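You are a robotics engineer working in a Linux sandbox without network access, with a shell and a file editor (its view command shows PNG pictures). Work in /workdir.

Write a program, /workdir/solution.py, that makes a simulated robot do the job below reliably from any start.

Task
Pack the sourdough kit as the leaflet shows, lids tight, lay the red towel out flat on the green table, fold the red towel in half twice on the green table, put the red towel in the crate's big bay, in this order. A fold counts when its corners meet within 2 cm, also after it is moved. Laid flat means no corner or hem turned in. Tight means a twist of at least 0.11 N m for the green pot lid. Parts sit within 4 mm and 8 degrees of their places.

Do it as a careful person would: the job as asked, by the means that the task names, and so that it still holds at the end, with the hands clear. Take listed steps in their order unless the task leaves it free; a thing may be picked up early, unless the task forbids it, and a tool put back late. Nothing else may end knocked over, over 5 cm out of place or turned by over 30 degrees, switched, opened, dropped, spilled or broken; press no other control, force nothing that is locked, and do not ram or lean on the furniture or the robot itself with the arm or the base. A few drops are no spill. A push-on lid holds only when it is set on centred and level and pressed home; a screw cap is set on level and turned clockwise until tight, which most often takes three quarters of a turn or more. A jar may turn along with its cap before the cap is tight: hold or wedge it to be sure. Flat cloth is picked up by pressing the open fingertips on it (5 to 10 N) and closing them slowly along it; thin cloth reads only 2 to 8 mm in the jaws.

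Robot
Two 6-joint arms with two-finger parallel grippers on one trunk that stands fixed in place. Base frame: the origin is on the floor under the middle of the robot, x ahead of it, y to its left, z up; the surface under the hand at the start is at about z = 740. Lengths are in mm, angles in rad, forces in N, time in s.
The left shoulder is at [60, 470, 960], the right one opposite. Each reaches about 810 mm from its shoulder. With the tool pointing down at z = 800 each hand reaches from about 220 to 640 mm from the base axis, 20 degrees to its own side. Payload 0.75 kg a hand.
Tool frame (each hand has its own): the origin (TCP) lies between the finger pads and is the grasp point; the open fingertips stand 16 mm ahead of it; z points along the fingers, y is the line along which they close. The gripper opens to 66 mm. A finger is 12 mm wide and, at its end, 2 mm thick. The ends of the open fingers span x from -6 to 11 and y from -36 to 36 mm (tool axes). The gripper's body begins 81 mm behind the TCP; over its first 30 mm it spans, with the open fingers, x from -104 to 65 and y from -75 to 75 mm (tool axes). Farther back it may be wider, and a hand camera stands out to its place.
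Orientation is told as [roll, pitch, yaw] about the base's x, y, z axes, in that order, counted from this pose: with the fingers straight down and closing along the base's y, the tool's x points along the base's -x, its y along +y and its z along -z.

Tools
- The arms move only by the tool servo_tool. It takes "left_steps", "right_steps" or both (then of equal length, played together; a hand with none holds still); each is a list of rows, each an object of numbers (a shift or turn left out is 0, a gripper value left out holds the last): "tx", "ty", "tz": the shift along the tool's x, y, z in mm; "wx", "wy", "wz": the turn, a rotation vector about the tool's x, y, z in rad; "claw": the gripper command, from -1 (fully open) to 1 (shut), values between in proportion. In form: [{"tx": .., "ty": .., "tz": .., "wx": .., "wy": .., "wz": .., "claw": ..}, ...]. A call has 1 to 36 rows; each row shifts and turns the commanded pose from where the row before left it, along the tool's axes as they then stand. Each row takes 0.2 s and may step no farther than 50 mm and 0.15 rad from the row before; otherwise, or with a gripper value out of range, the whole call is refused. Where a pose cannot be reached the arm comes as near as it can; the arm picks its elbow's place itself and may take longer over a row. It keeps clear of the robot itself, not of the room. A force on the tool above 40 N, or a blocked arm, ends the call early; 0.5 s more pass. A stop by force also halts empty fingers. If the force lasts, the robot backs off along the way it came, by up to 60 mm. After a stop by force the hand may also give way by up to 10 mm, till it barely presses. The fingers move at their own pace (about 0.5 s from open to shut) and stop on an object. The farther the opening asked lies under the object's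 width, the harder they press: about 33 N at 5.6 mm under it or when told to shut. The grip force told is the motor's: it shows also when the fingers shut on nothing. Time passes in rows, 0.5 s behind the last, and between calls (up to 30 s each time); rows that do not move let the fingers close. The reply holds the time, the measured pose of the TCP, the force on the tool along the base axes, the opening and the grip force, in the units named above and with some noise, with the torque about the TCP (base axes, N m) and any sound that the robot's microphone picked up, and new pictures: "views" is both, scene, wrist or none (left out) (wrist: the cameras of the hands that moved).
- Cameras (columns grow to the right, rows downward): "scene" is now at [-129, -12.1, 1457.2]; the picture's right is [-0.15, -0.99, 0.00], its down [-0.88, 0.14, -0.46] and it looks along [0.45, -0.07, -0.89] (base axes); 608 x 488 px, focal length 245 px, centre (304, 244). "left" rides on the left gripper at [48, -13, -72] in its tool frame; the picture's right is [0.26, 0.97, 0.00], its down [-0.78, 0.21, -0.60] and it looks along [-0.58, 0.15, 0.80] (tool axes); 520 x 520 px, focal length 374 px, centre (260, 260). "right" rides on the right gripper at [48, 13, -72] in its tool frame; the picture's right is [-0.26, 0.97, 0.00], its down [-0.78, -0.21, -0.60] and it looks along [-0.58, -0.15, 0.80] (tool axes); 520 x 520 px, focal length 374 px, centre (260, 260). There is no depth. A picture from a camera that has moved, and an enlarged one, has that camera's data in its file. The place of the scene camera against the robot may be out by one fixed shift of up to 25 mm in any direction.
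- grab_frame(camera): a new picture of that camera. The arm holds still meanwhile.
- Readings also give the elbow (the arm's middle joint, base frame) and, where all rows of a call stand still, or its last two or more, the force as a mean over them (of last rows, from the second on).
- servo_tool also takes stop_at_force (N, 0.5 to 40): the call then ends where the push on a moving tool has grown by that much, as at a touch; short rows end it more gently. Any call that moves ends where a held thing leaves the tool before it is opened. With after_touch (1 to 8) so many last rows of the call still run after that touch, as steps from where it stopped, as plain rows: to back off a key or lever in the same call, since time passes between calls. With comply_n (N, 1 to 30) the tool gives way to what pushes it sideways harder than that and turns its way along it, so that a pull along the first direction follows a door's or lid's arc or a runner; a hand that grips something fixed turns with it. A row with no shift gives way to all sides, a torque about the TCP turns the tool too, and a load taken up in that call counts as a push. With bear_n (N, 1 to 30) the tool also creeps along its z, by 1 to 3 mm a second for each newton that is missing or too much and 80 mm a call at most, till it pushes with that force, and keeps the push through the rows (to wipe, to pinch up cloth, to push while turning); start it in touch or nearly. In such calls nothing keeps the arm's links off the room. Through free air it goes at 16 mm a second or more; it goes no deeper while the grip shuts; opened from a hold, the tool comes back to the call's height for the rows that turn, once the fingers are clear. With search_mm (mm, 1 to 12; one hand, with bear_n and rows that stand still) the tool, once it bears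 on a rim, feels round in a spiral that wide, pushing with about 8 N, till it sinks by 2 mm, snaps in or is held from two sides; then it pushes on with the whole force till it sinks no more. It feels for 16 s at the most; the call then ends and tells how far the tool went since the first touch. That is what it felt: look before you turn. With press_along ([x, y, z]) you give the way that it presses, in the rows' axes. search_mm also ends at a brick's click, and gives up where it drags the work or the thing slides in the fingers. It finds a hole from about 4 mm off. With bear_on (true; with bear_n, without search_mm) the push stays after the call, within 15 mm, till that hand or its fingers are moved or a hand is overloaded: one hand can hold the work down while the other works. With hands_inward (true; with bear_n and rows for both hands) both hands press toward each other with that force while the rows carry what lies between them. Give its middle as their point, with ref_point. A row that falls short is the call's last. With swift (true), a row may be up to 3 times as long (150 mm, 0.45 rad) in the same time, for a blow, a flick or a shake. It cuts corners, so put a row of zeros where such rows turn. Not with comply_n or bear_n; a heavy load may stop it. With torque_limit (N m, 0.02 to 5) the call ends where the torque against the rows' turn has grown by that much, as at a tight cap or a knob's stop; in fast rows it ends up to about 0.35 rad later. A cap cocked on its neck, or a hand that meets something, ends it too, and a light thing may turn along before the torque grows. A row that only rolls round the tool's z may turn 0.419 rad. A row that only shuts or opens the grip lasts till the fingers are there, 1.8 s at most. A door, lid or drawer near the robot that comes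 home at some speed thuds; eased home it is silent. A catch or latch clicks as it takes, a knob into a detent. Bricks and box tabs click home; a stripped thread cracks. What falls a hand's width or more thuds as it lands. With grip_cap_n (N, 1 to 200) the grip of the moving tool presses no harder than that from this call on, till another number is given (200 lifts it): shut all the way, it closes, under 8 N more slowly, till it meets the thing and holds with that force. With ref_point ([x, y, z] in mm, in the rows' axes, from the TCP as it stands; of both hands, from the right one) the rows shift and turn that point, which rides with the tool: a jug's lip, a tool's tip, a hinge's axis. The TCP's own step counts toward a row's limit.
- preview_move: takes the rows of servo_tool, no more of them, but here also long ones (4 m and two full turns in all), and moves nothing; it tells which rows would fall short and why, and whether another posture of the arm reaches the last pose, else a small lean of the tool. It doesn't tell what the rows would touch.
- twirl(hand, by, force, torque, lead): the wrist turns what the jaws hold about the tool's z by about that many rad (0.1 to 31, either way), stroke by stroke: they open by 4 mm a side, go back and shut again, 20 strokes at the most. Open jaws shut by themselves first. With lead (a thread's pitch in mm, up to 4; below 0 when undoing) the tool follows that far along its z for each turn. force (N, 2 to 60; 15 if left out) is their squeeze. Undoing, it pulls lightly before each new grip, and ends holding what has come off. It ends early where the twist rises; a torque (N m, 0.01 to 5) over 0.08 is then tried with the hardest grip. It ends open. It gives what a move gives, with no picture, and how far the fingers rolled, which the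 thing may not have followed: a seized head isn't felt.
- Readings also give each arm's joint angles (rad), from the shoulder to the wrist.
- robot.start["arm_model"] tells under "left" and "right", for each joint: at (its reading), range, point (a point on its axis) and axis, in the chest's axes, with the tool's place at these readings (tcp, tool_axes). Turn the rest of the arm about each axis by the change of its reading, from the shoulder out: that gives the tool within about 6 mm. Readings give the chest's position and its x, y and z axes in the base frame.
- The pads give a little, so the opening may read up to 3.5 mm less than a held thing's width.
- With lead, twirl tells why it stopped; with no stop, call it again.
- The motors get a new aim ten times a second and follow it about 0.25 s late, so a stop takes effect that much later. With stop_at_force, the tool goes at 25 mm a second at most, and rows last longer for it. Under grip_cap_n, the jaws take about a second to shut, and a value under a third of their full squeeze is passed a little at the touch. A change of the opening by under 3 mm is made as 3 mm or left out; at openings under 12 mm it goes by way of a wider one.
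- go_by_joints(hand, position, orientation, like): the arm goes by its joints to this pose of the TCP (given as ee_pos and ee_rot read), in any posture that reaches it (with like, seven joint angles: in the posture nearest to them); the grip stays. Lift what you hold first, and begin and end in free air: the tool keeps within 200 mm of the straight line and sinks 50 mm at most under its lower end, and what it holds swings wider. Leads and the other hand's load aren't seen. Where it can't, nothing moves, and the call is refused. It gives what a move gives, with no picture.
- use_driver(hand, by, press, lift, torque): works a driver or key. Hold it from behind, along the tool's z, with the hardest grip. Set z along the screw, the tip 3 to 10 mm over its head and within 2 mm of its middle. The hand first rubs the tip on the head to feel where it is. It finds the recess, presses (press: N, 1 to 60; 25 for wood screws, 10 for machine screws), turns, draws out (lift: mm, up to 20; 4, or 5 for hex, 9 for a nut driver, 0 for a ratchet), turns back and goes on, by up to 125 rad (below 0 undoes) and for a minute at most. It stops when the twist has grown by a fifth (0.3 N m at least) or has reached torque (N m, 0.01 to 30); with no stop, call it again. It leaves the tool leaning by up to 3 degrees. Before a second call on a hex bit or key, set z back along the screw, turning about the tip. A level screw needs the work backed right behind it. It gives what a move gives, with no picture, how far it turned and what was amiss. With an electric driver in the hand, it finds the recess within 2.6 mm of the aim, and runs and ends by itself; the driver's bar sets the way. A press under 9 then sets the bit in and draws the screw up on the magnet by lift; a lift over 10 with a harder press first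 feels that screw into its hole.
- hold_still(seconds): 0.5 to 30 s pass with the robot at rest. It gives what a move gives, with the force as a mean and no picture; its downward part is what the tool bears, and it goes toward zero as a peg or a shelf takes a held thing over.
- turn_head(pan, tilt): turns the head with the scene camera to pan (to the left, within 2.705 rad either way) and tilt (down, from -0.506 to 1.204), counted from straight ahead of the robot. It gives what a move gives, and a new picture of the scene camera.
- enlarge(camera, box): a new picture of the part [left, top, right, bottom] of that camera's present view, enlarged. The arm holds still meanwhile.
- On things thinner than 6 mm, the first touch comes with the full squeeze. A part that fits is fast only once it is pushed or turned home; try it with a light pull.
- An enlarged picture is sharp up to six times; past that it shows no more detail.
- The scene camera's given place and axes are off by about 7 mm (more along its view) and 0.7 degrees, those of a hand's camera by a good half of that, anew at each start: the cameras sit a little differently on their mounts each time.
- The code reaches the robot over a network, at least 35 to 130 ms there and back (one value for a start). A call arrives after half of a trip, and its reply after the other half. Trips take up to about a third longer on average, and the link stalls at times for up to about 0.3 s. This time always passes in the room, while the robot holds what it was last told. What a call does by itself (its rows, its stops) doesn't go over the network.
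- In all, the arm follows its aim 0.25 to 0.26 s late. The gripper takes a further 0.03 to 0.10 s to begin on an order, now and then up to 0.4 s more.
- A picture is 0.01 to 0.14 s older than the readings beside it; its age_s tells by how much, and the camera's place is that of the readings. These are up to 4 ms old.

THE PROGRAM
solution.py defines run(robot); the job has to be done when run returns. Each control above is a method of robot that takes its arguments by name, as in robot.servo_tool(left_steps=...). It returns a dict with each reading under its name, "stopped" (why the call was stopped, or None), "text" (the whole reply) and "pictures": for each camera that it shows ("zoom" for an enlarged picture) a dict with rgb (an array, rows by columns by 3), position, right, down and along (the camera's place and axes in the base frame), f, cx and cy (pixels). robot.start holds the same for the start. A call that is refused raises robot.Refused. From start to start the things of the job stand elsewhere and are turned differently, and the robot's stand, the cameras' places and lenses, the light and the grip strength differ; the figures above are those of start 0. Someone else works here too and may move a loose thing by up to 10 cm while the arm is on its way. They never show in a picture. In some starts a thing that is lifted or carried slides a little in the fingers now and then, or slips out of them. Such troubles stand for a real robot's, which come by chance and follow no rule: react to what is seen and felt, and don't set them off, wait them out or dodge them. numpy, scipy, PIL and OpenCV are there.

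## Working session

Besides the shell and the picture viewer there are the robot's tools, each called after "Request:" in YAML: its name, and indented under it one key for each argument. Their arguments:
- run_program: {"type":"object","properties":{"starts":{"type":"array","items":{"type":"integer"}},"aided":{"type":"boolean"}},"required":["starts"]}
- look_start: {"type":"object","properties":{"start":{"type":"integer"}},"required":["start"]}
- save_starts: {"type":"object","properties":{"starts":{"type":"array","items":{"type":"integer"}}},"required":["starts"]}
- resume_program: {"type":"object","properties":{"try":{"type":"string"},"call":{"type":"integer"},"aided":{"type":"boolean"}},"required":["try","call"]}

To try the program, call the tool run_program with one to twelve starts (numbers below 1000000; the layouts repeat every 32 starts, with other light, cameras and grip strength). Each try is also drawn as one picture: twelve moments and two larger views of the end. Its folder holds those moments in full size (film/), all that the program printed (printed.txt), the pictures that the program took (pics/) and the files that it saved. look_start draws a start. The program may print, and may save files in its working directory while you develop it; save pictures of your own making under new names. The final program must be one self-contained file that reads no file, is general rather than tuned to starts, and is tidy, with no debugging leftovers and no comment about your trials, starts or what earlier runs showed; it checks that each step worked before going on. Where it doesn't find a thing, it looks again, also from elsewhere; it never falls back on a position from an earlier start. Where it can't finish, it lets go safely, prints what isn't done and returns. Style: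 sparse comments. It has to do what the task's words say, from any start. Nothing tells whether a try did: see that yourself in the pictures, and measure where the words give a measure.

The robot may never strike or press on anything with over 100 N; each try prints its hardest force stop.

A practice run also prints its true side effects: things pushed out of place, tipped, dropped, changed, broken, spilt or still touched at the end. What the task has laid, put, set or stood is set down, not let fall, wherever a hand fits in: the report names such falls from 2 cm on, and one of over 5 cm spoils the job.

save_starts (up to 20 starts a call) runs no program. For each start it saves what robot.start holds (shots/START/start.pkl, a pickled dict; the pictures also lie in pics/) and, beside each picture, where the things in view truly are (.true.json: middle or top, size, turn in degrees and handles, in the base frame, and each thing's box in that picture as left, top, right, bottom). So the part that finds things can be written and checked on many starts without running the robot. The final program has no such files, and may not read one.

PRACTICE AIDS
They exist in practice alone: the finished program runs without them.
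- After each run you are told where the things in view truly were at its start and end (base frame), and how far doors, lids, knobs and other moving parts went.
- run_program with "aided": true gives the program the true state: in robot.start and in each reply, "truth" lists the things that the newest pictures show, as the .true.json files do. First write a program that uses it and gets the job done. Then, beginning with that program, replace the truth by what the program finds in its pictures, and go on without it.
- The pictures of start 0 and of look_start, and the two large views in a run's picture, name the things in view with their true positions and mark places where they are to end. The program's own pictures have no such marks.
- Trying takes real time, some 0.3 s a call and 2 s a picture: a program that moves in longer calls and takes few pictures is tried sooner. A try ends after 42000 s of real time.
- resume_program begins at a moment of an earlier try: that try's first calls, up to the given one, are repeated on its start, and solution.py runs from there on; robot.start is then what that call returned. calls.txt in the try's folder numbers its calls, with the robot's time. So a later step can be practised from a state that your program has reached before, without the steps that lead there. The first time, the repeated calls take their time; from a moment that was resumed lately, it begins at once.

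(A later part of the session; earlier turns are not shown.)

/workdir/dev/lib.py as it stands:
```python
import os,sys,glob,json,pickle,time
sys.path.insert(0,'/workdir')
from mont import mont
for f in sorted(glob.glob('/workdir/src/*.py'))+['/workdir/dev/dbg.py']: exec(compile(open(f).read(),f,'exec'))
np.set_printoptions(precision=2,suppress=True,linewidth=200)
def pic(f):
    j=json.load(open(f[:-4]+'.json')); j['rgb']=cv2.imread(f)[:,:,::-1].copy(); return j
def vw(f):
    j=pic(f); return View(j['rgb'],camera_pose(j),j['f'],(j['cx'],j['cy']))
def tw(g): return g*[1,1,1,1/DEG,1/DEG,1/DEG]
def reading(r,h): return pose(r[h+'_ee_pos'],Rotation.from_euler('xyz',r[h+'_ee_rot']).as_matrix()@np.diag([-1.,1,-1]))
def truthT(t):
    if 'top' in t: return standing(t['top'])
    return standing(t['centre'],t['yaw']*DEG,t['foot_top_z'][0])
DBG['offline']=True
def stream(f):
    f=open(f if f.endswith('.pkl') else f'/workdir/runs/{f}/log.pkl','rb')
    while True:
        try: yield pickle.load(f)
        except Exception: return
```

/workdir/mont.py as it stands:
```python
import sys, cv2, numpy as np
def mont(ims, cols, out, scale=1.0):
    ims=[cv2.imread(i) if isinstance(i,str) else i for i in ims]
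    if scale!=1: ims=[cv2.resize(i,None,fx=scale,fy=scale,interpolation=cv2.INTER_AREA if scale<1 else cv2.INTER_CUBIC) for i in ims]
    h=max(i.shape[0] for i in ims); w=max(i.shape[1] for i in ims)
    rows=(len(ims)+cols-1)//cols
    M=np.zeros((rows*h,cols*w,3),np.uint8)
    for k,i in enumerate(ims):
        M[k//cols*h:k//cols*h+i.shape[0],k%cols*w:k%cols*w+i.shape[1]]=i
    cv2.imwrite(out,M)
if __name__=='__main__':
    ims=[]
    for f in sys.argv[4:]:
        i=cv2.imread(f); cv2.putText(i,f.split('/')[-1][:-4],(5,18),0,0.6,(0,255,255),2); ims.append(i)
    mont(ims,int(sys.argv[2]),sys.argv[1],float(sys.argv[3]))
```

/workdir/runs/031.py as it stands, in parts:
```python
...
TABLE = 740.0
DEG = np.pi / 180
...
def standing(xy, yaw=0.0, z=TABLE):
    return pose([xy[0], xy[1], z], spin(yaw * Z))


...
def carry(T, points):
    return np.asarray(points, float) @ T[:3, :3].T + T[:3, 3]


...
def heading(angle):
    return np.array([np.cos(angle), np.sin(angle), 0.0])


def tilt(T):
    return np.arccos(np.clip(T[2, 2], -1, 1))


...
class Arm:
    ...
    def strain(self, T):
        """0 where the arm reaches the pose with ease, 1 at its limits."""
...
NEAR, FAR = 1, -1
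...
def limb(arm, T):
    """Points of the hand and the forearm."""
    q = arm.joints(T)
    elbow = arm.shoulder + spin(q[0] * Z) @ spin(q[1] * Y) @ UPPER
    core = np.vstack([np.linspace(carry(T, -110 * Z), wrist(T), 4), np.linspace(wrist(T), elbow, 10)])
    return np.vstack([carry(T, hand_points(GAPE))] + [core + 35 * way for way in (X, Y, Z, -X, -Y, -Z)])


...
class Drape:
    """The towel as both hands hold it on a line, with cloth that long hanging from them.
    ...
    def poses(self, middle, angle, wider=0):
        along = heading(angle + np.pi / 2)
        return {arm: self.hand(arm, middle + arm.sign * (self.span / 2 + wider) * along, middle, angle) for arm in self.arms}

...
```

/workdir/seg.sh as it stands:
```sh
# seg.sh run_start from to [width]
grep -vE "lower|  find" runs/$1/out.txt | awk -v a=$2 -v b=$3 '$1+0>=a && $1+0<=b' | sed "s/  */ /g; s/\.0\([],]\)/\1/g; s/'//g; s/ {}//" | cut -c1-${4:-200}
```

View /workdir/v/a.png

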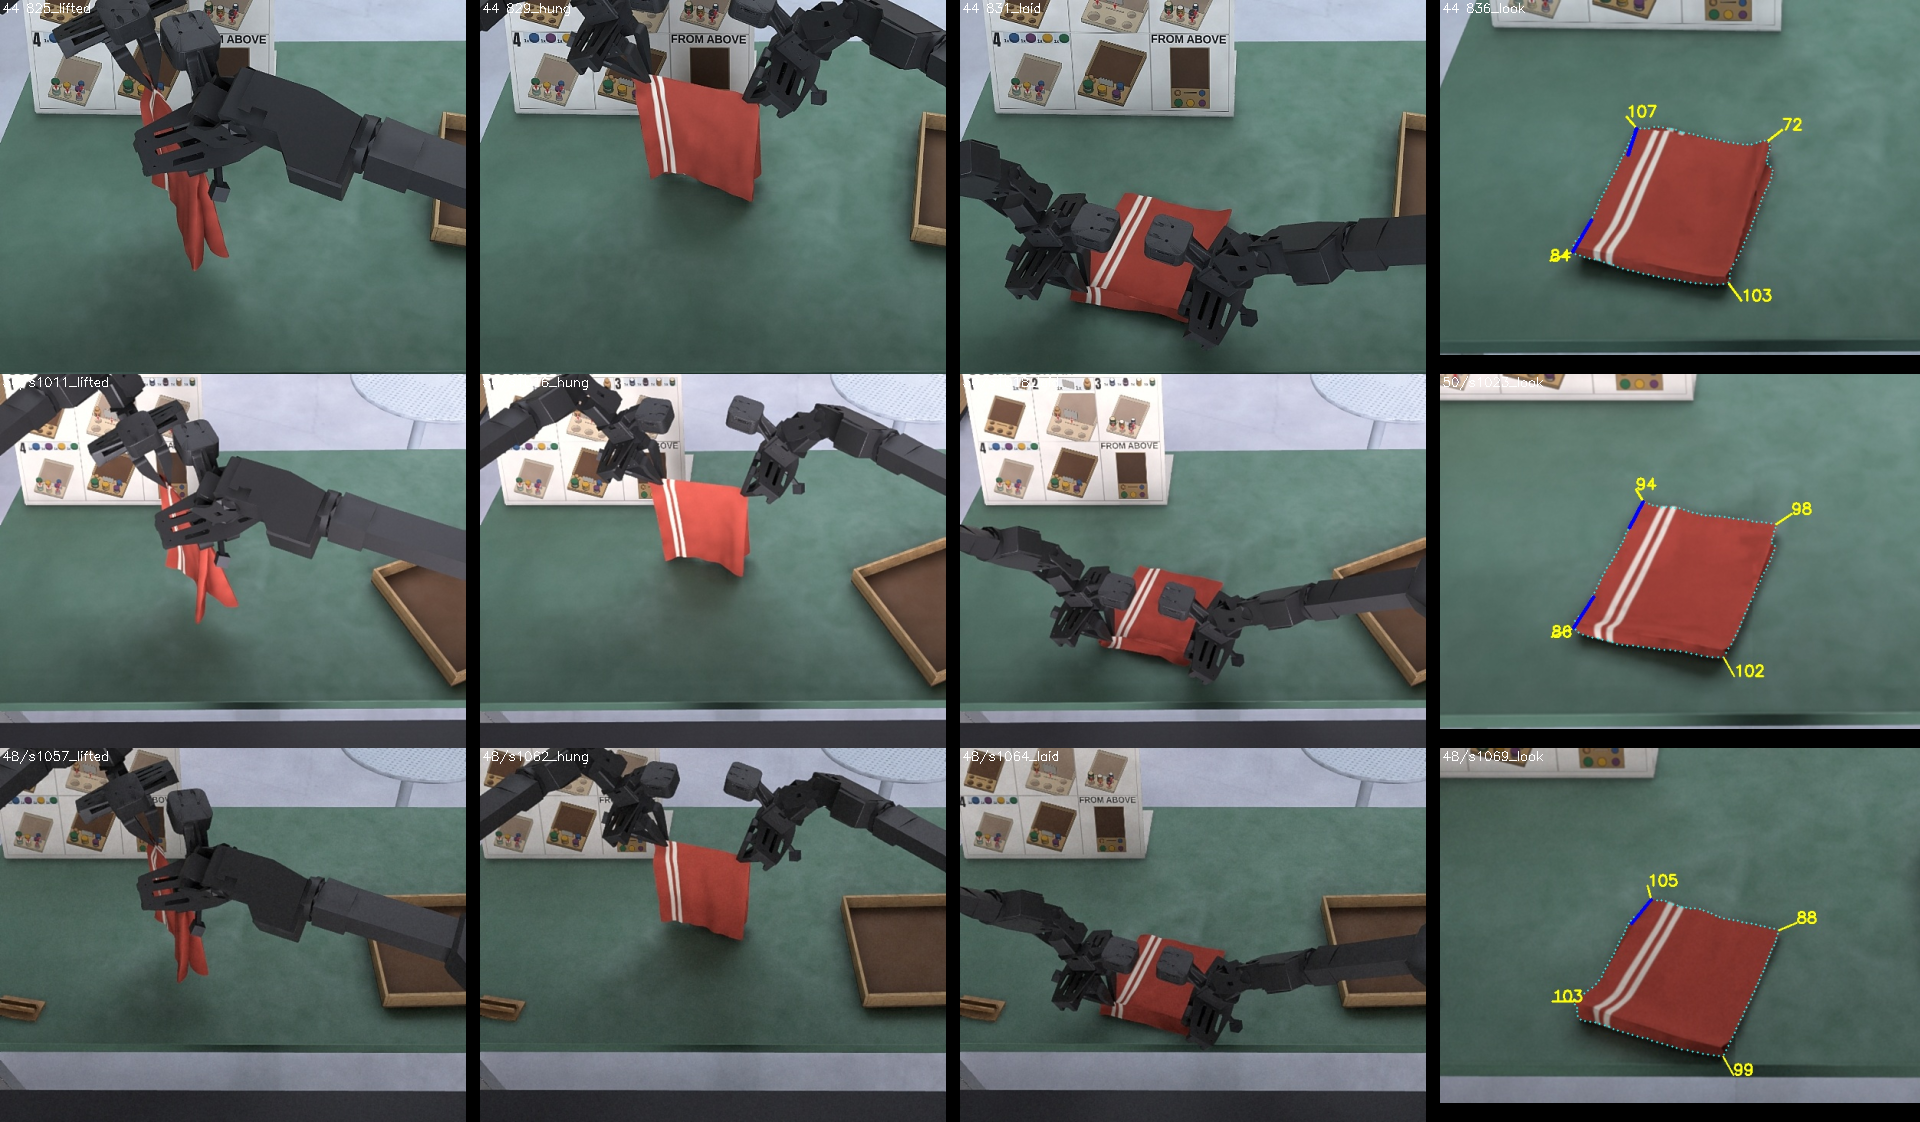

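```bash
cd /workdir && sed -n 1,36p src/60_kit.py; sed -n 354,411p src/60_kit.py; cat dev/t63.py | cut -c1-260; cat dev/t62.py | cut -c1-260
```

```text
# ---------------------------------------------------------------- packing the kit

CRATE_CORNERS = np.array([[-126, -195, 0], [126, -195, 0], [126, 195, 0], [-126, 195, 0.0]])
CRATE_BASE = CRATE_CORNERS * (0.45, 0.6, 0) - 25 * Y  # what has to stay over the table
LEANS = 0, 10, 20, 27, 34, 40, 46
HOLE_DEPTH = Crate.DECK - Crate.FLOOR
ASIDE = np.array([-0.4, 1, 0])  # the way out of the towel's lane


def holding(part, lean):
    """The pose of a part in the tool frame when the tool leans that many degrees from its axis."""
    height = max(part.height - 20, 27.5) if part.height > 20 else 7 + lean / 30 if part.is_round else 13
    R = downward(0, lean * DEG)
    return inverse(pose(height * Z - R @ PAD, R))


def holding_blade(lean):
    """The same for the standing scraper, held by one end; below 0 the hand's camera is on top."""
    R = downward(np.pi * (lean < 0), lean * DEG)
    return inverse(pose([-28, 0, 46] - R @ PAD, R))


def holding_flat(lean, end):
    """The same for the scraper lying flat, held by its long edges near one end."""
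    R = spin(-np.pi / 2 * X) @ downward(np.pi * (lean * end > 0), lean * DEG)
    return inverse(pose([18 * end, abs(lean) / 8 - 1.8, 30] - R @ TIP, R))


def dragged(C, point, by):
    """Where a crate at C comes to when it is dragged a short way by a point of it."""
    centre = carry(C, -30 * Y)
    lever = np.cross(Z, carry(C, point) - centre) / 160
    shift = np.linalg.solve(np.eye(3) + np.outer(lever, lever), by)
    return pose(centre + shift, spin(lever @ shift / 160 * Z)) @ pose(-centre) @ C


    def reach_gap(self, C):
        """How far the holes of a crate at C lie outside the right arm's easy reach."""
        holes = norm((carry(C, [(x, y, 0) for x, y, _ in Crate.HOLES]) - self.rig.right.shoulder)[:, :2], axis=1)
        return max(holes[0] - 555, holes.max() - 580, 290 - holes.min(), 0)

    def shortfall(self, C):
        """The same, and how nearly the slot points at the shoulder, which would leave the wrist straight."""
        askew = abs(C[:3, 1] @ heading(self.rig.right.radial(carry(C, Crate.SLOT))))
        return self.reach_gap(C) + 120 * max(0.55 - askew, 0) * (self.scene.scraper not in self.scene.packed)

    def crate_is_handy(self):
        return self.reach_gap(self.scene.crate.T) < 12 and (self.scene.scraper in self.scene.packed or self.blade_hold()[0] < 32)

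    def plan_drag(self, shortfall, base):
        """The tool poses of the drag by a wall that best makes up the crate's shortfall and keeps its base on the table."""
        scene, arm = self.scene, self.rig.right
        relief, whole = Relief(scene, scene.crate, *scene.packed), Relief(scene, scene.crate)
        rim = np.vstack([line(a, b, Z, 10)[:, 0] for a, b in zip(CRATE_CORNERS, np.roll(CRATE_CORNERS, 1, 0))])
        walls = [(x, 192.5, 0) for x in (-85, -40, 0, 40, 85)] + [(x, y, 90) for x in (-123.5, 123.5) for y in (-30, 20, 90, 155)]
        room = max(relief.depths(carry(scene.crate.T, rim) + Z)[1], 0)
        options = []
        for (x, y, yaw), half in itertools.product(walls, (0, 180)):
            grasp = pose((x, y, 26), downward((yaw + half) * DEG)) @ pose(-PAD)
            effort = whole.cost(arm, scene.crate.T @ grasp, hand_points(34))
            for way in map(heading, np.arange(0, 360, 20) * DEG) if effort < np.inf else ():
                C, path = scene.crate.T, [scene.crate.T @ grasp]
                for distance in range(15, 230, 15):
                    C = dragged(C, (x, y, 0), 15 * way)
                    path = path + [C @ grasp]
                    if (not scene.on_table(carry(C, base)).all() or arm.strain(path[-1]) > 0.8
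                            or relief.depths(carry(C, rim) + Z)[1] > room):
                        break
                    pushed = way @ unit(carry(C, -30 * Y) - path[-1][:3, 3])
                    options.append((effort / 2 + distance * (1.3 + 0.3 * pushed) + 6 * shortfall(dragged(C, (x, y, 0), -12 * way)), path))
        if not options:
            raise Trouble('the crate cannot be drawn nearer')
        return min(options, key=first)[1]

    def drag_crate(self, shortfall, base=0.9 * CRATE_CORNERS):
        scene, arm, crate = self.scene, self.rig.right, self.scene.crate
        path, before = self.plan_drag(shortfall, base), crate.T
        log('drag', path[0][:3, 3], tw(gap(path[0], path[-1])), shortfall(crate.T), shortfall(path[-1] @ inverse(path[0]) @ crate.T), 'crate to', (path[-1] @ inverse(path[0]) @ crate.T)[:3, 3])  #DBG
        arm.grip(34)
        Relief(scene).travel({arm: shifted(path[0], 40 * Z)})
        if scene.sight(arm, crate)[crate] < 0.3 or norm(crate.foot - before[:3, 3]) > 10:
            raise Trouble('the crate is no longer where it was')
        path = [crate.T @ inverse(before) @ T for T in path]
        arm.go(shifted(path[0], 12 * Z), speed=70)
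        if arm.lower(path[0], stride=5, push=8) > 6:
            raise Trouble('the fingers do not pass the wall of the crate')
        arm.grip(0, 3)
        self.rig.follow({arm: path + [shifted(path[-1], (path[-1] - path[-2])[:3, 3] / 3)]}, touching=True)
        log('drawn', arm.miss(path[-1]), arm.width, self.rig.reply['right_ft_force'])  #DBG
        arm.go(arm.tool, touching=True)
        arm.grip(20)
        self.release(arm)

    def place_crate(self, places):
from lib import *
R=pickle.load(open('outl.pkl','rb')); rows=[]
for r in R:
    if r['area']<0.85: continue
    P=r['points']
    for k,(e,i) in enumerate(((1,1),(-1,1),(-1,0),(1,0))):
        if abs(r['hem'][e][0]-LONG)>35 or (np.abs(r['hem'][e][1]-STRIPES)<9).mean()<.7: continue
        tip=Tip(*r['ends'][e][i]); j=norm(P-tip.point,axis=1).argmin(); Q=np.roll(P,-j,0)
        # local corner from lines fitted 25..80 mm either side
        L=[]
        for w in(1,-1):
            S=Q[w*np.arange(15,40)]; c=S.mean(0); u=np.linalg.svd(S-c)[2][0]; n=np.cross(u,Z); L.append(np.r_[n[:2],-n@c])
        m=np.cross(*L); K=np.r_[m[:2]/m[2],742]
        c=r['C'][norm(r['C']-r['corners'][k],axis=1).argmin()]; out=unit(r['corners'][k]-r['corners'].mean(0))
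        rows.append(((tip.point-c)@out,c[2]-741,tip.angle/DEG,norm(P-K,axis=1).min(),norm(P-r['corners'][k],axis=1).min(),r['f'].replace('_start','/')[:-4],k))
rows.sort(key=lambda r:-r[2]); print(len(rows))
for r in rows:
    if r[2]>103 or r[0]>12: print('in %.0f z %.0f ang %.0f loc %.0f glob %.0f %s %d'%r,end=' | ')
A=np.array([r[:5] for r in rows if r[2]<=103 and r[0]<=12]); print(); print(np.percentile(A,[5,50,90,97],axis=0))
from lib import *
show_outline=lambda *a:None
def load(f):
    png,T,ff,c,t,g=pickle.load(open(f,'rb')); return View(cv2.imdecode(png,1),T,ff,c),t,g
import re
R=[]
for d in sorted(glob.glob('../runs/0[23][18]_start*')):
    last=None
    for l in open(d+'/out.txt'):
        m=re.match(r'(\d+) \d+s +CLOTH +(\[\[.*?\]\]) ([\d.]+) ([\d.]+)',l)
        if not m or float(m.group(3))<0.45 or float(m.group(4))>830: continue
        C=np.array(eval(m.group(2)),float)
        if last is not None and np.abs(C-last).max()<2: continue
        last=C; f=d+'/v%04d.pkl'%int(m.group(1))
        if not os.path.exists(f): continue
        try: v,t,g=load(f); o=Outline(v)
        except Exception as e: continue
        R.append(dict(f=f[8:],C=C+g*(1,1,0),op=float(m.group(3)),points=o.points,corners=o.corners,sides=o.sides,area=o.area,flaw=o.flaw(),
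            ends={e:[tuple(t) for t in o.ends(e)] for e in(1,-1)},hem={e:o.hem(e) for e in (1,-1)},whole={e:o.is_whole(e) for e in (1,-1)},open=o.lies_open()))
pickle.dump(R,open('outl.pkl','wb')); print(len(R))
```

```bash
cd /workdir && cat dev/mock.py | cut -c1-260; cat dev/x9.py | cut -c1-260; cat build.py ed.py; cat dev/t64.py | cut -c1-200
```

```text
# crude towel mock: catches Python errors and reach problems.  usage: mock.py ckfile [seed]
exec(open('/workdir/dev/lib.py').read())
import base64,zlib
class Mock:
    class Refused(Exception): pass
    def __init__(s,st,seed):
        s.cmd={a['side']:a['command'].copy() for a in st['arms']}; s.w={'left':66.,'right':66.}; s.pin={}; s.q={}; s.t=0; s.rig=None
        n,m=13,15; s.U=np.stack(np.meshgrid(np.linspace(0,SHORT,n),np.linspace(0,LONG,m),indexing='ij'),-1).reshape(-1,2); I=np.arange(n*m).reshape(n,m)
        s.Q=np.stack([I[:-1,:-1],I[1:,:-1],I[1:,1:],I[:-1,1:]],-1).reshape(-1,4); s.E=[]
        for p in (0,1): s.E+=[(I[p:-1:2].ravel(),I[p+1::2].ravel(),1),(I[:,p:-1:2].ravel(),I[:,p+1::2].ravel(),1),(I[p:-1:2,:-1].ravel(),I[p+1::2,1:].ravel(),.5),(I[p:-1:2,1:].ravel(),I[p+1::2,:-1].ravel(),.5)]
        r=np.random.default_rng(seed); P=s.U-s.U.mean(0)
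        for k in range(3*(seed>0)):
            h=heading(r.uniform(0,7))[:2]; d=(P-P.mean(0))@h-r.uniform(10,50); P=P-2*np.maximum(d,0)[:,None]*h
        s.P=np.c_[P-P.mean(0)+(450,40),np.full(len(P),741.)]; s.start=s.reply()
    def tip(s,h):
        a=getattr(s.rig,h); return carry(a.true(backward(a.shoulder,s.read[h]),a.errors),TIP)
    def reply(s):
        s.read={}
        for h,T in s.cmd.items():
            sh=np.array([60,470 if h=='left' else -470,960.]); q=backward(sh,T); w=weight_moments(q); q=q+2.9*w/1000; fr=np.array([4,3.6+1.15*abs(w[1]),7,2.2,1.8,5])/1000; s.q[h]=np.clip(s.q.get(h,q),q-fr,q+fr); s.read[h]=forward(sh,s.q[h])[0]
            if norm(wrist(T)-sh)>612: print('  OUT OF REACH',h,T[:3,3],norm(wrist(T)-sh))
            if s.rig: s.read[h]=shifted(s.read[h],max(742-s.tip(h)[2],0)*Z)
        if len(s.pin)==2:
            d=s.tip('left')-s.tip('right'); e=max(norm(d)-norm(s.U[s.pin['left']]-s.U[s.pin['right']]),0)/2*unit(d)
            s.read={'left':shifted(s.read['left'],-e),'right':shifted(s.read['right'],e)}
        r={'stopped':None,'time_s':s.t,'pictures':{}}
        for h,T in s.read.items(): r.update({h+'_ee_pos':T[:3,3],h+'_ee_rot':Rotation.from_matrix(T[:3,:3]@downward(0).T).as_euler('xyz'),h+'_grip_width':s.w[h],h+'_ft_force':[0,0,0],h+'_ft_torque':[0,0,0]})
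        return r
    def close(s):
        A=[getattr(s.rig,h) for h in s.cmd]; T=[a.true(backward(a.shoulder,s.read[a.side]),a.errors) for a in A]
        s.near=min(s.near,cKDTree(limb(A[0],T[0])).query(limb(A[1],T[1]))[0].min()); s.hard=np.maximum(s.hard,[a.strain(t) for a,t in zip(A,T)])
    def hold_still(s,seconds): return s.reply()
    def servo_tool(s,left_steps=(),right_steps=(),**k):
        assert 0<max(len(left_steps),len(right_steps))<=36 and (not left_steps or not right_steps or len(left_steps)==len(right_steps))
        s.near,s.hard=999,0
        for rows in itertools.zip_longest(left_steps,right_steps,fillvalue={}):
            old={h:s.tip(h) for h in s.cmd}; s.t+=.2
            for h,row in zip(('left','right'),rows):
                s.cmd[h]=s.cmd[h]@nudged(pose(),np.array([row.get(x,0) for x in ROW_KEYS],float))
                if 'claw' in row:
                    assert abs(row['claw'])<=1; s.w[h]=(1-row['claw'])*33
                    if s.w[h]>8: s.pin.pop(h,None)
                    elif s.w[h]<1:
                        d=norm(s.P-old[h],axis=1)
                        if d.min()<24: s.pin[h]=d.argmin(); s.w[h]=2.5
            s.reply(); s.close(); new={h:s.tip(h) for h in s.cmd}
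            for f in np.linspace(0,1,13)[1:] if s.pin else ():
                P0=s.P.copy(); s.P[:,2]-=4
                for _ in range(4):
                    for a,b,k in s.E:
                        d=s.P[b]-s.P[a]; l=norm(d,axis=1)[:,None]+1e-6; c=d*(1-norm(s.U[b]-s.U[a],axis=1)[:,None]/l)*k/2; s.P[a]+=c; s.P[b]-=c
                    low=s.P[:,2]<741.5; s.P[low]+=.3*(P0[low]-s.P[low])*(1,1,0)
                    for h,i in s.pin.items():
                        p=old[h]+f*(new[h]-old[h]); d=s.P-p; s.P=p+d*np.minimum(norm(s.U-s.U[i],axis=1)/(norm(d,axis=1)+1e-6),1)[:,None]
                    s.P[:,2]=np.maximum(s.P[:,2],741)
        s.t+=.6
        if s.near<40 or max(s.hard)>.75: print('   near %.0f strain'%s.near,s.hard)
        return s.reply()
    def enlarge(s,camera,box):
        H=s.rig.head; k=H.size[0]/(box[2]-box[0]); c=(H.centre+.5-box[:2])*k; I=np.zeros((488,608,3),np.uint8); I[:]=80,105,89
        d=(s.P-H.eye)@H.T[:3,:3]; u=d[:,:2]/d[:,2:]*H.f*k+c-.5
        for q in s.Q: cv2.fillConvexPoly(I,cv2.convexHull(np.int32(u[q]*8)),(150,55,45),8,3)
        return {'pictures':{'zoom':{'rgb':I,'f':H.f*k,'cx':c[0],'cy':c[1]}}}
st=pickle.load(open(sys.argv[1],'rb')); st['more']['name']='mock'; STATE=base64.b64encode(zlib.compress(pickle.dumps({0:st})))
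exec(open(sys.argv[3]).read()); snap=checkpoint=lambda *a,**k:None
def show_outline(v,o): print("  look %.2f %.0f"%(o.area,o.flaw()),o.sides,np.int32(o.corners[:,:2]).tolist())
Outline.stripe_depths=lambda s,a,b:np.full(14,34.)
robot=Mock(st,int(sys.argv[2])); _restore=restore
def restore(robot):
    r=_restore(robot); robot.rig=r[0]; return r
run(robot); print('time',robot.t)
def run(robot):
    global TWO_LAYERS
    rig, s, more = restore(robot); f = Folder(rig, s); p = Packer(rig, s)
    s.pots, s.lids, s.packed = [], [], [s.scraper, s.brush]
    extra = []
    if DBG['offline']:
        s.survey = lambda *a: None; TWO_LAYERS = 1; P0 = robot.P.copy()
        def sp(h, e): f.spread(f.look(), h, e); robot.P[:] = P0
        if 1: extra = [lambda h=h, e=e: sp(h, e) for h, e in ((NEAR, NEAR), (FAR, FAR), (FAR, NEAR), (NEAR, FAR))]
    def fetch():
        if DBG['offline']: s.crate.T = standing((410, -228), 0.1)
        else: s.survey(); p.fetch_crate()
    for step in [f.hands.level] + extra + [lambda: f.flatten(1e9), f.fold_lengthwise, f.fold_across, fetch, f.stow]:
        log('STEP', step.__name__)
        try: step()
        except Trouble as e: log('TROUBLE', e)
import sys,glob,re
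# build.py [final] [extra files...]
args=sys.argv[1:]; final='final' in args; extra=[a for a in args if a.endswith('.py')]
out=next((a[2:] for a in args if a.startswith('o=')),'solution.py')
parts=[open(f).read().rstrip('\n') for f in sorted(glob.glob('/workdir/src/*.py'))]
s='\n\n\n'.join(parts)+'\n'
if final: s=''.join(l for l in s.splitlines(True) if '#DBG' not in l)
else: s+='\n\n'+open('/workdir/dev/dbg.py').read()+''.join('\n\n'+open(f).read() for f in extra)
open(out,'w').write(s); compile(s,out,'exec')
def sub(f,a,b,n=1):
    p='/workdir/'+f; s=open(p).read(); assert s.count(a)==n,(f,s.count(a),a[:70]); open(p,'w').write(s.replace(a,b))
def between(f,a,b,new):
    p='/workdir/'+f; s=open(p).read(); assert s.count(a)==1,(f,s.count(a),a); i=s.index(a); j=s.index(b,i+1) if b else len(s); open(p,'w').write(s[:i]+new+s[j:])
from lib import *
seen={}
for f in sorted(glob.glob('../runs/0*_start*/ck_*.pkl'))[::-1]:
    s=int(f.split('start')[1].split('/')[0])%32
    if s in seen: continue
    st=pickle.load(open(f,'rb')); L=st['leaflet']; seen[s]=f
    if L is None or L.shape!=GRID.shape[:2]: del seen[s]; continue
    tb=[v for k,v in st['things'].items() if 'table' in k][0]
    fr=[int(GRID[:,0,0][L[:,cells(np.array([0,y,0]))[1]]>0].min(initial=999)) for y in range(-50,301,50)]
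    print(s,'edge %.0f'%(tb[0,3]-350),fr)
print(sorted(set(range(32))-set(seen)))
```

```bash
cd /workdir/dev && export OMP_NUM_THREADS=1; cat lib.py | cut -c1-200; cat > t66.py <<'E'
from lib import *
class A(Arm):
    def __init__(s,side): s.side=side; s.sign=1 if side=='left' else -1; s.shoulder=np.array([60,470*s.sign,960.]); s.errors=np.zeros(18)
class R: pass
rig=R(); rig.arms=rig.left,rig.right=A('left'),A('right'); h=R(); h.rig=rig
def rep(d,m,a):
    P=d.poses(m,a); near=cKDTree(limb(rig.left,P[rig.left])).query(limb(rig.right,P[rig.right]))[0].min()
    return '%.2f/%2.0f %.2f/%2.0f n%2.0f'%(*[v for arm,T in P.items() for v in (arm.strain(T),180-tilt(T)/DEG)],min(near,99))
for slant in (6,12,18,24):
  for Ex in (395,415):
    for Ey in (90,105,120):
        s=slant*DEG; a=s-np.pi/2; E=np.array([Ex,Ey,TABLE]); W=E+195*heading(a); C=standing(W+192.5*heading(a)-22*heading(s),s)
        d=Drape(h,171); d.span=142; e=Drape(h,167,NEAR); e.span=135
        print(slant,Ex,Ey,np.int32(C[:2,3]),'| H0',rep(d,W+42*heading(a)+188*Z,a),'| pin',rep(e,E-25*heading(a)+2*Z,a),'| S0',rep(e,carry(C,(160,80,185)),s),'| S1',rep(e,carry(C,(-76,80,12)),s))
E
python3 t66.py
```

```text
import os,sys,glob,json,pickle,time
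sys.path.insert(0,'/workdir')
from mont import mont
for f in sorted(glob.glob('/workdir/src/*.py'))+['/workdir/dev/dbg.py']: exec(compile(open(f).read(),f,'exec'))
np.set_printoptions(precision=2,suppress=True,linewidth=200)
def pic(f):
    j=json.load(open(f[:-4]+'.json')); j['rgb']=cv2.imread(f)[:,:,::-1].copy(); return j
def vw(f):
    j=pic(f); return View(j['rgb'],camera_pose(j),j['f'],(j['cx'],j['cy']))
def tw(g): return g*[1,1,1,1/DEG,1/DEG,1/DEG]
def reading(r,h): return pose(r[h+'_ee_pos'],Rotation.from_euler('xyz',r[h+'_ee_rot']).as_matrix()@np.diag([-1.,1,-1]))
def truthT(t):
    if 'top' in t: return standing(t['top'])
    return standing(t['centre'],t['yaw']*DEG,t['foot_top_z'][0])
DBG['offline']=True
def stream(f):
    f=open(f if f.endswith('.pkl') else f'/workdir/runs/{f}/log.pkl','rb')
    while True:
        try: yield pickle.load(f)
        except Exception: return
6 395 90 [ 413 -297] | H0 0.78/69 0.00/19 n58 | pin 0.18/21 1.02/82 n99 | S0 0.60/75 0.00/18 n99 | S1 0.04/35 0.48/18 n33
6 395 105 [ 413 -282] | H0 0.52/69 0.00/19 n57 | pin 0.13/20 1.06/57 n88 | S0 0.53/69 0.00/18 n99 | S1 0.20/35 0.49/18 n33
6 395 120 [ 413 -267] | H0 0.51/67 0.00/20 n55 | pin 0.19/19 1.42/57 n88 | S0 0.56/63 0.00/18 n89 | S1 0.34/35 0.50/18 n33
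6 415 90 [ 433 -297] | H0 1.02/63 0.00/19 n46 | pin 0.60/21 1.01/38 n44 | S0 0.74/84 0.07/18 n99 | S1 0.23/35 0.37/18 n33
6 415 105 [ 433 -282] | H0 0.74/69 0.00/19 n55 | pin 0.34/20 1.14/59 n92 | S0 0.56/78 0.17/18 n99 | S1 0.07/35 0.38/18 n33
6 415 120 [ 433 -267] | H0 0.48/69 0.00/20 n55 | pin 0.18/19 1.50/59 n93 | S0 0.55/70 0.27/18 n99 | S1 0.22/35 0.39/18 n33
12 395 90 [ 454 -293] | H0 0.84/71 0.00/19 n66 | pin 0.00/21 0.63/32 n29 | S0 0.56/83 0.55/19 n99 | S1 0.39/35 0.12/18 n33
12 395 105 [ 454 -278] | H0 0.57/71 0.00/20 n65 | pin 0.00/20 1.00/93 n99 | S0 0.57/67 0.47/20 n99 | S1 0.06/35 0.13/18 n33
12 395 120 [ 454 -263] | H0 0.55/69 0.00/20 n62 | pin 0.04/19 1.01/41 n50 | S0 0.53/62 0.57/21 n92 | S1 0.23/35 0.14/18 n33
12 415 90 [ 474 -293] | H0 1.01/67 0.00/19 n57 | pin 0.27/21 0.85/34 n34 | S0 0.70/85 0.47/22 n99 | S1 0.68/35 0.00/18 n33
12 415 105 [ 474 -278] | H0 0.81/71 0.00/20 n63 | pin 0.02/20 1.03/33 n30 | S0 0.59/82 0.56/23 n99 | S1 0.28/35 0.01/18 n33
12 415 120 [ 474 -263] | H0 0.54/71 0.00/20 n62 | pin 0.03/19 1.02/79 n99 | S0 0.53/82 0.48/25 n99 | S1 0.09/35 0.02/18 n33
18 395 90 [ 493 -285] | H0 0.85/74 0.00/19 n74 | pin 0.00/21 0.11/32 n29 | S0 0.68/83 0.57/27 n99 | S1 0.71/37 0.00/18 n37
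18 395 105 [ 493 -270] | H0 0.59/73 0.00/20 n73 | pin 0.00/20 0.44/33 n30 | S0 0.61/65 0.51/29 n99 | S1 0.40/35 0.00/18 n33
18 395 120 [ 493 -255] | H0 0.56/72 0.00/21 n69 | pin 0.00/19 0.85/39 n45 | S0 0.49/62 0.45/31 n96 | S1 0.07/35 0.00/18 n33
18 415 90 [ 513 -285] | H0 1.04/70 0.00/19 n64 | pin 0.00/21 0.25/32 n29 | S0 0.63/87 0.50/31 n99 | S1 0.76/41 0.00/18 n47
18 415 105 [ 513 -270] | H0 0.84/73 0.00/20 n71 | pin 0.00/20 0.68/33 n30 | S0 0.64/84 0.44/34 n99 | S1 0.75/35 0.00/18 n33
18 415 120 [ 513 -255] | H0 0.57/73 0.00/21 n70 | pin 0.00/19 0.92/49 n69 | S0 0.65/68 0.56/34 n99 | S1 0.31/35 0.00/18 n33
24 395 90 [ 532 -272] | H0 0.83/76 0.00/20 n81 | pin 0.00/21 0.00/32 n29 | S0 0.71/67 0.47/38 n99 | S1 0.75/43 0.00/18 n52
24 395 105 [ 532 -257] | H0 0.57/76 0.00/20 n80 | pin 0.00/20 0.00/33 n30 | S0 0.62/64 0.44/40 n99 | S1 0.70/37 0.00/18 n37
24 395 120 [ 532 -242] | H0 0.54/74 0.00/21 n76 | pin 0.00/19 0.32/33 n31 | S0 0.54/59 0.57/41 n92 | S1 0.41/35 0.00/18 n33
24 415 90 [ 552 -272] | H0 1.02/72 0.00/20 n72 | pin 0.00/21 0.00/32 n29 | S0 0.84/84 0.44/43 n99 | S1 0.79/49 0.00/18 n66
24 415 105 [ 552 -257] | H0 0.83/75 0.00/20 n78 | pin 0.00/20 0.14/33 n30 | S0 0.72/68 0.58/43 n99 | S1 0.77/41 0.00/18 n47
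24 415 120 [ 552 -242] | H0 0.57/75 0.00/21 n78 | pin 0.00/19 0.46/33 n31 | S0 0.61/65 0.56/46 n99 | S1 0.79/35 0.00/18 n33
```

```bash
cd /workdir; for d in runs/02[5-9]_start* runs/03[01]_start*; do [ -f $d/out.txt ] && awk -v d=${d#runs/} '/CHECKPOINT fold1/{m="F2"} /CHECKPOINT fetched/{m="ST"} /CHECKPOINT (fold2|aside)|TOWEL/{m=""} m&&/ pinch /{s=$0; sub(/.*\] /,"",s); o=o" | "m" "substr($4,1,1)" "s} END{if(o)print d,o}' $d/out.txt; done | sed 's/ 50.0//g' | cut -c1-330; grep -h "CHECKPOINT flat" -B2 runs/031*/out.txt | grep CLOTH | cut -c1-260 | head -12
```

```text
025_start10  | F2 l 2.2 | F2 r 2.2 | ST l 0.0 | ST r 0.0
026_start10  | F2 l 2.0 | F2 r 7.0 | ST l 6.0 | ST r 1.8
027_start10  | F2 l 6.2 | F2 r 3.0 | ST l 5.8 | ST r 4.5
028_start10  | F2 l 8.0 | F2 r 7.0 | ST l 4.0 | ST r 4.0
028_start11  | F2 l 0.0 | F2 r 8.0 | F2 l 0.0 | F2 r 7.0
028_start19  | F2 l 2.2 | F2 r 7.4 | F2 l 7.8 | F2 r 7.2 | ST l 4.5 66.0 | ST r 6.2 66.0
028_start5  | F2 l 2.3 7.9 | F2 r 4.0 7.9
031_start34  | F2 l 3.4 26.2 18 | F2 r 2.5 26.2 18 | F2 l 7.9 22 | ST l 7.0 9 | ST r 6.5 9
031_start44  | F2 l 7.0 18 | F2 r 8.1 18 | ST l 2.9 9 | ST r 6.4 9
031_start48  | F2 l 8.4 18 | F2 r 7.3 18 | ST l 3.5 9 | ST r 3.1 9
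031_start50  | F2 l 4.2 8.2 18 | F2 r 3.2 8.2 18 | ST l 4.1 9 | ST r 4.1 9
031_start53  | F2 l 2.8 8.4 18 | F2 r 2.2 8.4 18 | F2 l 10.1 22
031_start55  | F2 l 7.1 18 | F2 r 7.6 18 | ST l 6.9 40.7 9 | ST r 4.4 40.7 9
1049 1304s   CLOTH  [[609, -149, 745], [265, -153, 749], [263, 239, 742], [608, 238, 741]] 0.98 751.0 {}
1496 2207s   CLOTH  [[620, 237, 745], [278, 240, 741], [269, -147, 742], [616, -147, 745]] 0.97 750.0 {}
782 999s   CLOTH  [[275, 232, 741], [620, 233, 746], [626, -153, 744], [277, -160, 744]] 0.98 750.0 {}
1014 1397s   CLOTH  [[320, -163, 741], [668, -148, 741], [659, 236, 745], [311, 225, 742]] 0.97 751.0 {}
1515 2229s   CLOTH  [[668, -135, 741], [321, -149, 744], [310, 245, 741], [654, 242, 741]] 0.98 752.0 {}
966 1258s   CLOTH  [[288, 218, 741], [641, 204, 746], [629, -180, 742], [279, -172, 745]] 0.98 748.0 {}
858 1097s   CLOTH  [[647, 215, 743], [294, 222, 743], [292, -171, 741], [634, -170, 742]] 0.99 755.0 {}
879 1118s   CLOTH  [[617, 235, 742], [273, 217, 750], [290, -173, 741], [641, -152, 741]] 0.99 750.0 {}
1527 2244s   CLOTH  [[265, -160, 741], [604, -156, 741], [611, 226, 741], [269, 228, 747]] 0.94 751.0 {}
```

```bash
cd /workdir; bash seg.sh 031_start48 1045 1166 230 | grep -v "lower\|sight\|TRUE\|find" | cut -c1-250; ls runs/031_start48/s11*
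```

```text
1045 1464s look area 0.489 flaw 7.1 [394.3 168.3 393.9 175.7] [[473, -53], [627, 13], [475, 376], [314, 306]] [([472, 375], 92), ([314, 306], 86), ([475, -55], 91), ([624, 11], 89)]
1045 1464s CLOTH [[620, -3, 741], [621, -3, 742], [466, 358, 747], [460, 356, 741]] 0.51 753.0
1045 1464s fold1 [34 38 34 33 33 34 34 34 35 34 35 36 34 34]
1045 1464s CHECKPOINT fold1
1047 1464s look area 0.491 flaw 6.9 [394.9 169. 394.2 175.6] [[474, -54], [629, 13], [476, 376], [315, 307]] [([473, 375], 92), ([314, 305], 86), ([475, -55], 91), ([625, 12], 90)]
1047 1464s CLOTH [[620, -3, 741], [621, -3, 742], [466, 358, 747], [460, 356, 741]] 0.51 753.0
1052 1474s moved True [(left, array([-0.1, -0.1, -0.5]), 50.4, 16, [-1.1, 0.2, 2.2]), (right, array([ 2.4, -0. , 0.2]), 50.4, 37, [-4.4, -9.6, 2.9])]
1054 1484s pinch left [531.8 183.8 742. ] lean 16 [-0.1 -1.7 1.4] 8.4 50.0 18
1054 1484s pinch right [407.8 128.7 742. ] lean 38 [3.8 2.3 2.9] 7.3 50.0 18
1056 1488s moved True [(left, array([-0.8, -3.1, 3.1]), 2.4, 15, [-1.7, -1.4, -3.4]), (right, array([ 6.7, -4.1, 1.2]), 3.1, 44, [1.7, -0.1, -4.9])]
1057 1488s CLOTH lifted [[548, 167, 796], [557, 152, 804], [537, 201, 802], [539, 190, 803]] 0.05 996.0
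1059 1497s moved True [(left, array([-4.2, -3.1, 4.4]), 2.4, 26, [-4, -0.2, -3.5]), (right, array([-2.5, 3.3, 3.2]), 3.1, 26, [-5, 0.6, -3.3])]
1060 1500s moved True [(left, array([-1.6, -4.1, 1.1]), 2.4, 27, [-3.3, 0.3, -0.1]), (right, array([-1.1, 2.7, 2.4]), 3.1, 39, [1.5, 2.3, 2.3])]
1061 1502s moved True [(left, array([ 0.2, -4.8, 6.9]), 2.4, 29, [0.9, -2, 2.2]), (right, array([-0.6, 2.4, 3.9]), 3.1, 38, [-2.1, -0.3, 2.2])]
1062 1502s CLOTH hung [[605, 140, 755], [609, 147, 763], [567, 160, 758], [582, 156, 763]] 0.06 952.0
1063 1506s moved True [(left, array([ 3.2, -3.8, 5.8]), 2.8, 19, [3.4, -5.4, -1.1]), (right, array([-0.4, 3.2, 7.3]), 3.1, 32, [5.4, 8.8, -3.1])]
1064 1506s CLOTH laid [[539, 159, 742], [545, 159, 742], [512, 175, 741], [522, 166, 743]] 0.25 770.0
1069 1516s look area 0.252 flaw 12.2 [174.1 192.9 188.6 193.5] [[306, 64], [487, -1], [546, 178], [359, 230]] [([541, 167], 104), ([383, 240], 103), ([311, 63], 99), ([490, 1], 88)]
1069 1516s CLOTH [[535, 151, 743], [536, 152, 745], [510, 172, 741], [520, 162, 743]] 0.26 772.0
1073 1525s smoothed [(left, array([29.5, 9.3, 0.6]), 61.9)]
1077 1531s look area 0.250 flaw 12.8 [174.5 190.8 186.7 193.1] [[308, 68], [486, 0], [548, 175], [364, 233]] [([542, 164], 107), ([390, 242], 103), ([312, 67], 98), ([489, 2], 88)]
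1077 1531s CLOTH [[542, 150, 742], [542, 149, 743], [518, 170, 741], [527, 161, 743]] 0.26 773.0
1082 1542s ploughed left [558.6 154.9 740. ] [527.7 163.1 740. ] [ 2.9 0.3 -0.2] [-7.8, 5.1, 3.9]
1083 1542s CLOTH ploughed [[523, 157, 742], [522, 155, 747], [517, 171, 741], [522, 162, 744]] 0.26 773.0
1088 1548s ploughed left [522.7 202.8 740. ] [517. 181.5 740. ] [ 2.4 6.3 -0.2] [-7.6, 7.2, 2.9]
1089 1548s CLOTH ploughed [[539, 149, 741], [539, 151, 743], [516, 163, 741], [526, 158, 742]] 0.26 773.0
1094 1555s look area 0.248 flaw 7.9 [180.2 192.6 181.4 188.6] [[308, 67], [487, -1], [542, 171], [365, 238]] [([540, 166], 103), ([388, 242], 100), ([313, 66], 100), ([488, 2], 89)]
1094 1555s CLOTH [[540, 150, 741], [540, 151, 742], [517, 167, 741], [526, 160, 743]] 0.26 773.0
1094 1555s CHECKPOINT fold2
1100 1555s drag [ 422.5 -206.2 777.7] [-105. 182. 0. 0. 0. 3.3] 193.06298877996485 22.34655637207876 crate to [ 417. -208.5 740. ]
1109 1572s drawn [ 3.2 -4.8 -1.9] 5.6 [-3.1, -11.8, -0.5]
1120 1582s CHECKPOINT fetched
1122 1582s look area 0.247 flaw 8.5 [178.8 192.5 182.1 188.3] [[306, 67], [486, -1], [541, 171], [364, 236]] [([537, 167], 104), ([388, 241], 102), ([311, 66], 99), ([486, 1], 89)]
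1122 1582s CLOTH [[540, 150, 741], [540, 151, 742], [517, 167, 741], [526, 160, 743]] 0.26 773.0
1127 1592s moved True [(left, array([-0.2, 0.7, 0.7]), 50, 19, [-3.7, 3.3, 1.4]), (right, array([-2. , 2.9, 0.8]), 49.7, 33, [-3.4, -7.7, 2.1])]
1129 1597s pinch left [379.7 204.2 742. ] lean 19 [-0.7 -2.2 3.3] 3.5 50.0 9
1129 1597s pinch right [335.4 74.8 742. ] lean 34 [-4.8 8.4 3.6] 3.1 50.0 9
1131 1601s moved True [(left, array([-5.8, -3.9, 0.2]), 3.5, 20, [-7.2, 2.6, -2.4]), (right, array([-1.3, -0.4, -0.5]), 3.1, 32, [-0.5, 0.6, -4.6])]
1132 1605s moved True [(left, array([-9.9, -3.4, -2.4]), 3.5, 57, [0.7, -1.9, 1.9]), (right, array([-1.8, 7.9, -0.1]), 3.1, 19, [-11, -1.5, -2.8])]
1133 1607s moved True [(left, array([-9.2, -3.6, -1.6]), 3.5, 59, [1.4, -2.6, 2.2]), (right, array([0. , 8.1, 2.1]), 3.1, 19, [0.9, 2.4, 3.9])]
1134 1607s CLOTH hung [[565, -92, 759], [572, -85, 770], [516, -89, 763], [530, -80, 772]] 0.07 960.0
1135 1611s moved True [(left, array([ 0. , -0.7, 3.4]), 3.5, 34, [7.1, -9.4, -3.9]), (right, array([4.7, 2.8, 0.9]), 3.1, 18, [4.4, 4.7, -2.5])]
1136 1611s CLOTH laid [[503, -87, 748], [502, -86, 750], [489, -85, 746], [487, -76, 749]] 0.24 780.0
1147 1620s look area 0.261 flaw 10.0 [177.5 196.2 187.1 203.2] [[311, -250], [507, -256], [512, -69], [308, -73]] [([511, -79], 123), ([489, -63], 127), ([314, -71], 94), ([313, -249], 97), ([506, -257], 90)]
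1147 1620s CLOTH [[503, -96, 751], [502, -94, 752], [489, -85, 746], [487, -80, 749]] 0.26 760.0
1149 1620s look area 0.261 flaw 10.3 [177.5 194.5 185.9 204.9] [[311, -250], [506, -255], [510, -69], [305, -72]] [([509, -79], 122), ([489, -63], 127), ([301, -84], 109), ([312, -248], 97), ([503, -257], 89)]
1149 1620s CLOTH [[503, -96, 751], [502, -94, 752], [489, -85, 746], [487, -80, 749]] 0.26 760.0
1154 1633s ploughed right [519.3 -87.2 745. ] [492.4 -89.2 745. ] [ 2.5 -2.3 -0.4] [-9.3, -7.1, 3.4]
1155 1633s CLOTH ploughed [[486, -96, 747], [483, -97, 753], [484, -85, 746], [479, -83, 749]] 0.25 771.0
1160 1639s ploughed right [474.8 -53.4 745. ] [476.4 -75.3 745. ] [-2.6 4.6 -0.5] [9.5, 11, 0.1]
1161 1639s CLOTH ploughed [[500, -99, 761], [498, -97, 763], [486, -90, 746], [484, -89, 751]] 0.25 768.0
1166 1646s look area 0.258 flaw 12.1 [176.8 196.2 186.5 200.7] [[309, -250], [505, -255], [508, -68], [308, -73]] [([505, -80], 120), ([300, -83], 87), ([312, -249], 97), ([503, -256], 90)]
1166 1646s CLOTH [[501, -97, 749], [500, -95, 751], [486, -86, 746], [485, -82, 748]] 0.26 761.0
1166 1646s TOWEL True real 5741
runs/031_start48/s1122_look.jpg
runs/031_start48/s1134_hung.jpg
runs/031_start48/s1136_laid.jpg
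runs/031_start48/s1147_look.jpg
runs/031_start48/s1149_look.jpg
runs/031_start48/s1155_ploughed.jpg
runs/031_start48/s1155_ploughed_right.jpg
runs/031_start48/s1161_ploughed.jpg
runs/031_start48/s1161_ploughed_right.jpg
runs/031_start48/s1166_look.jpg
```

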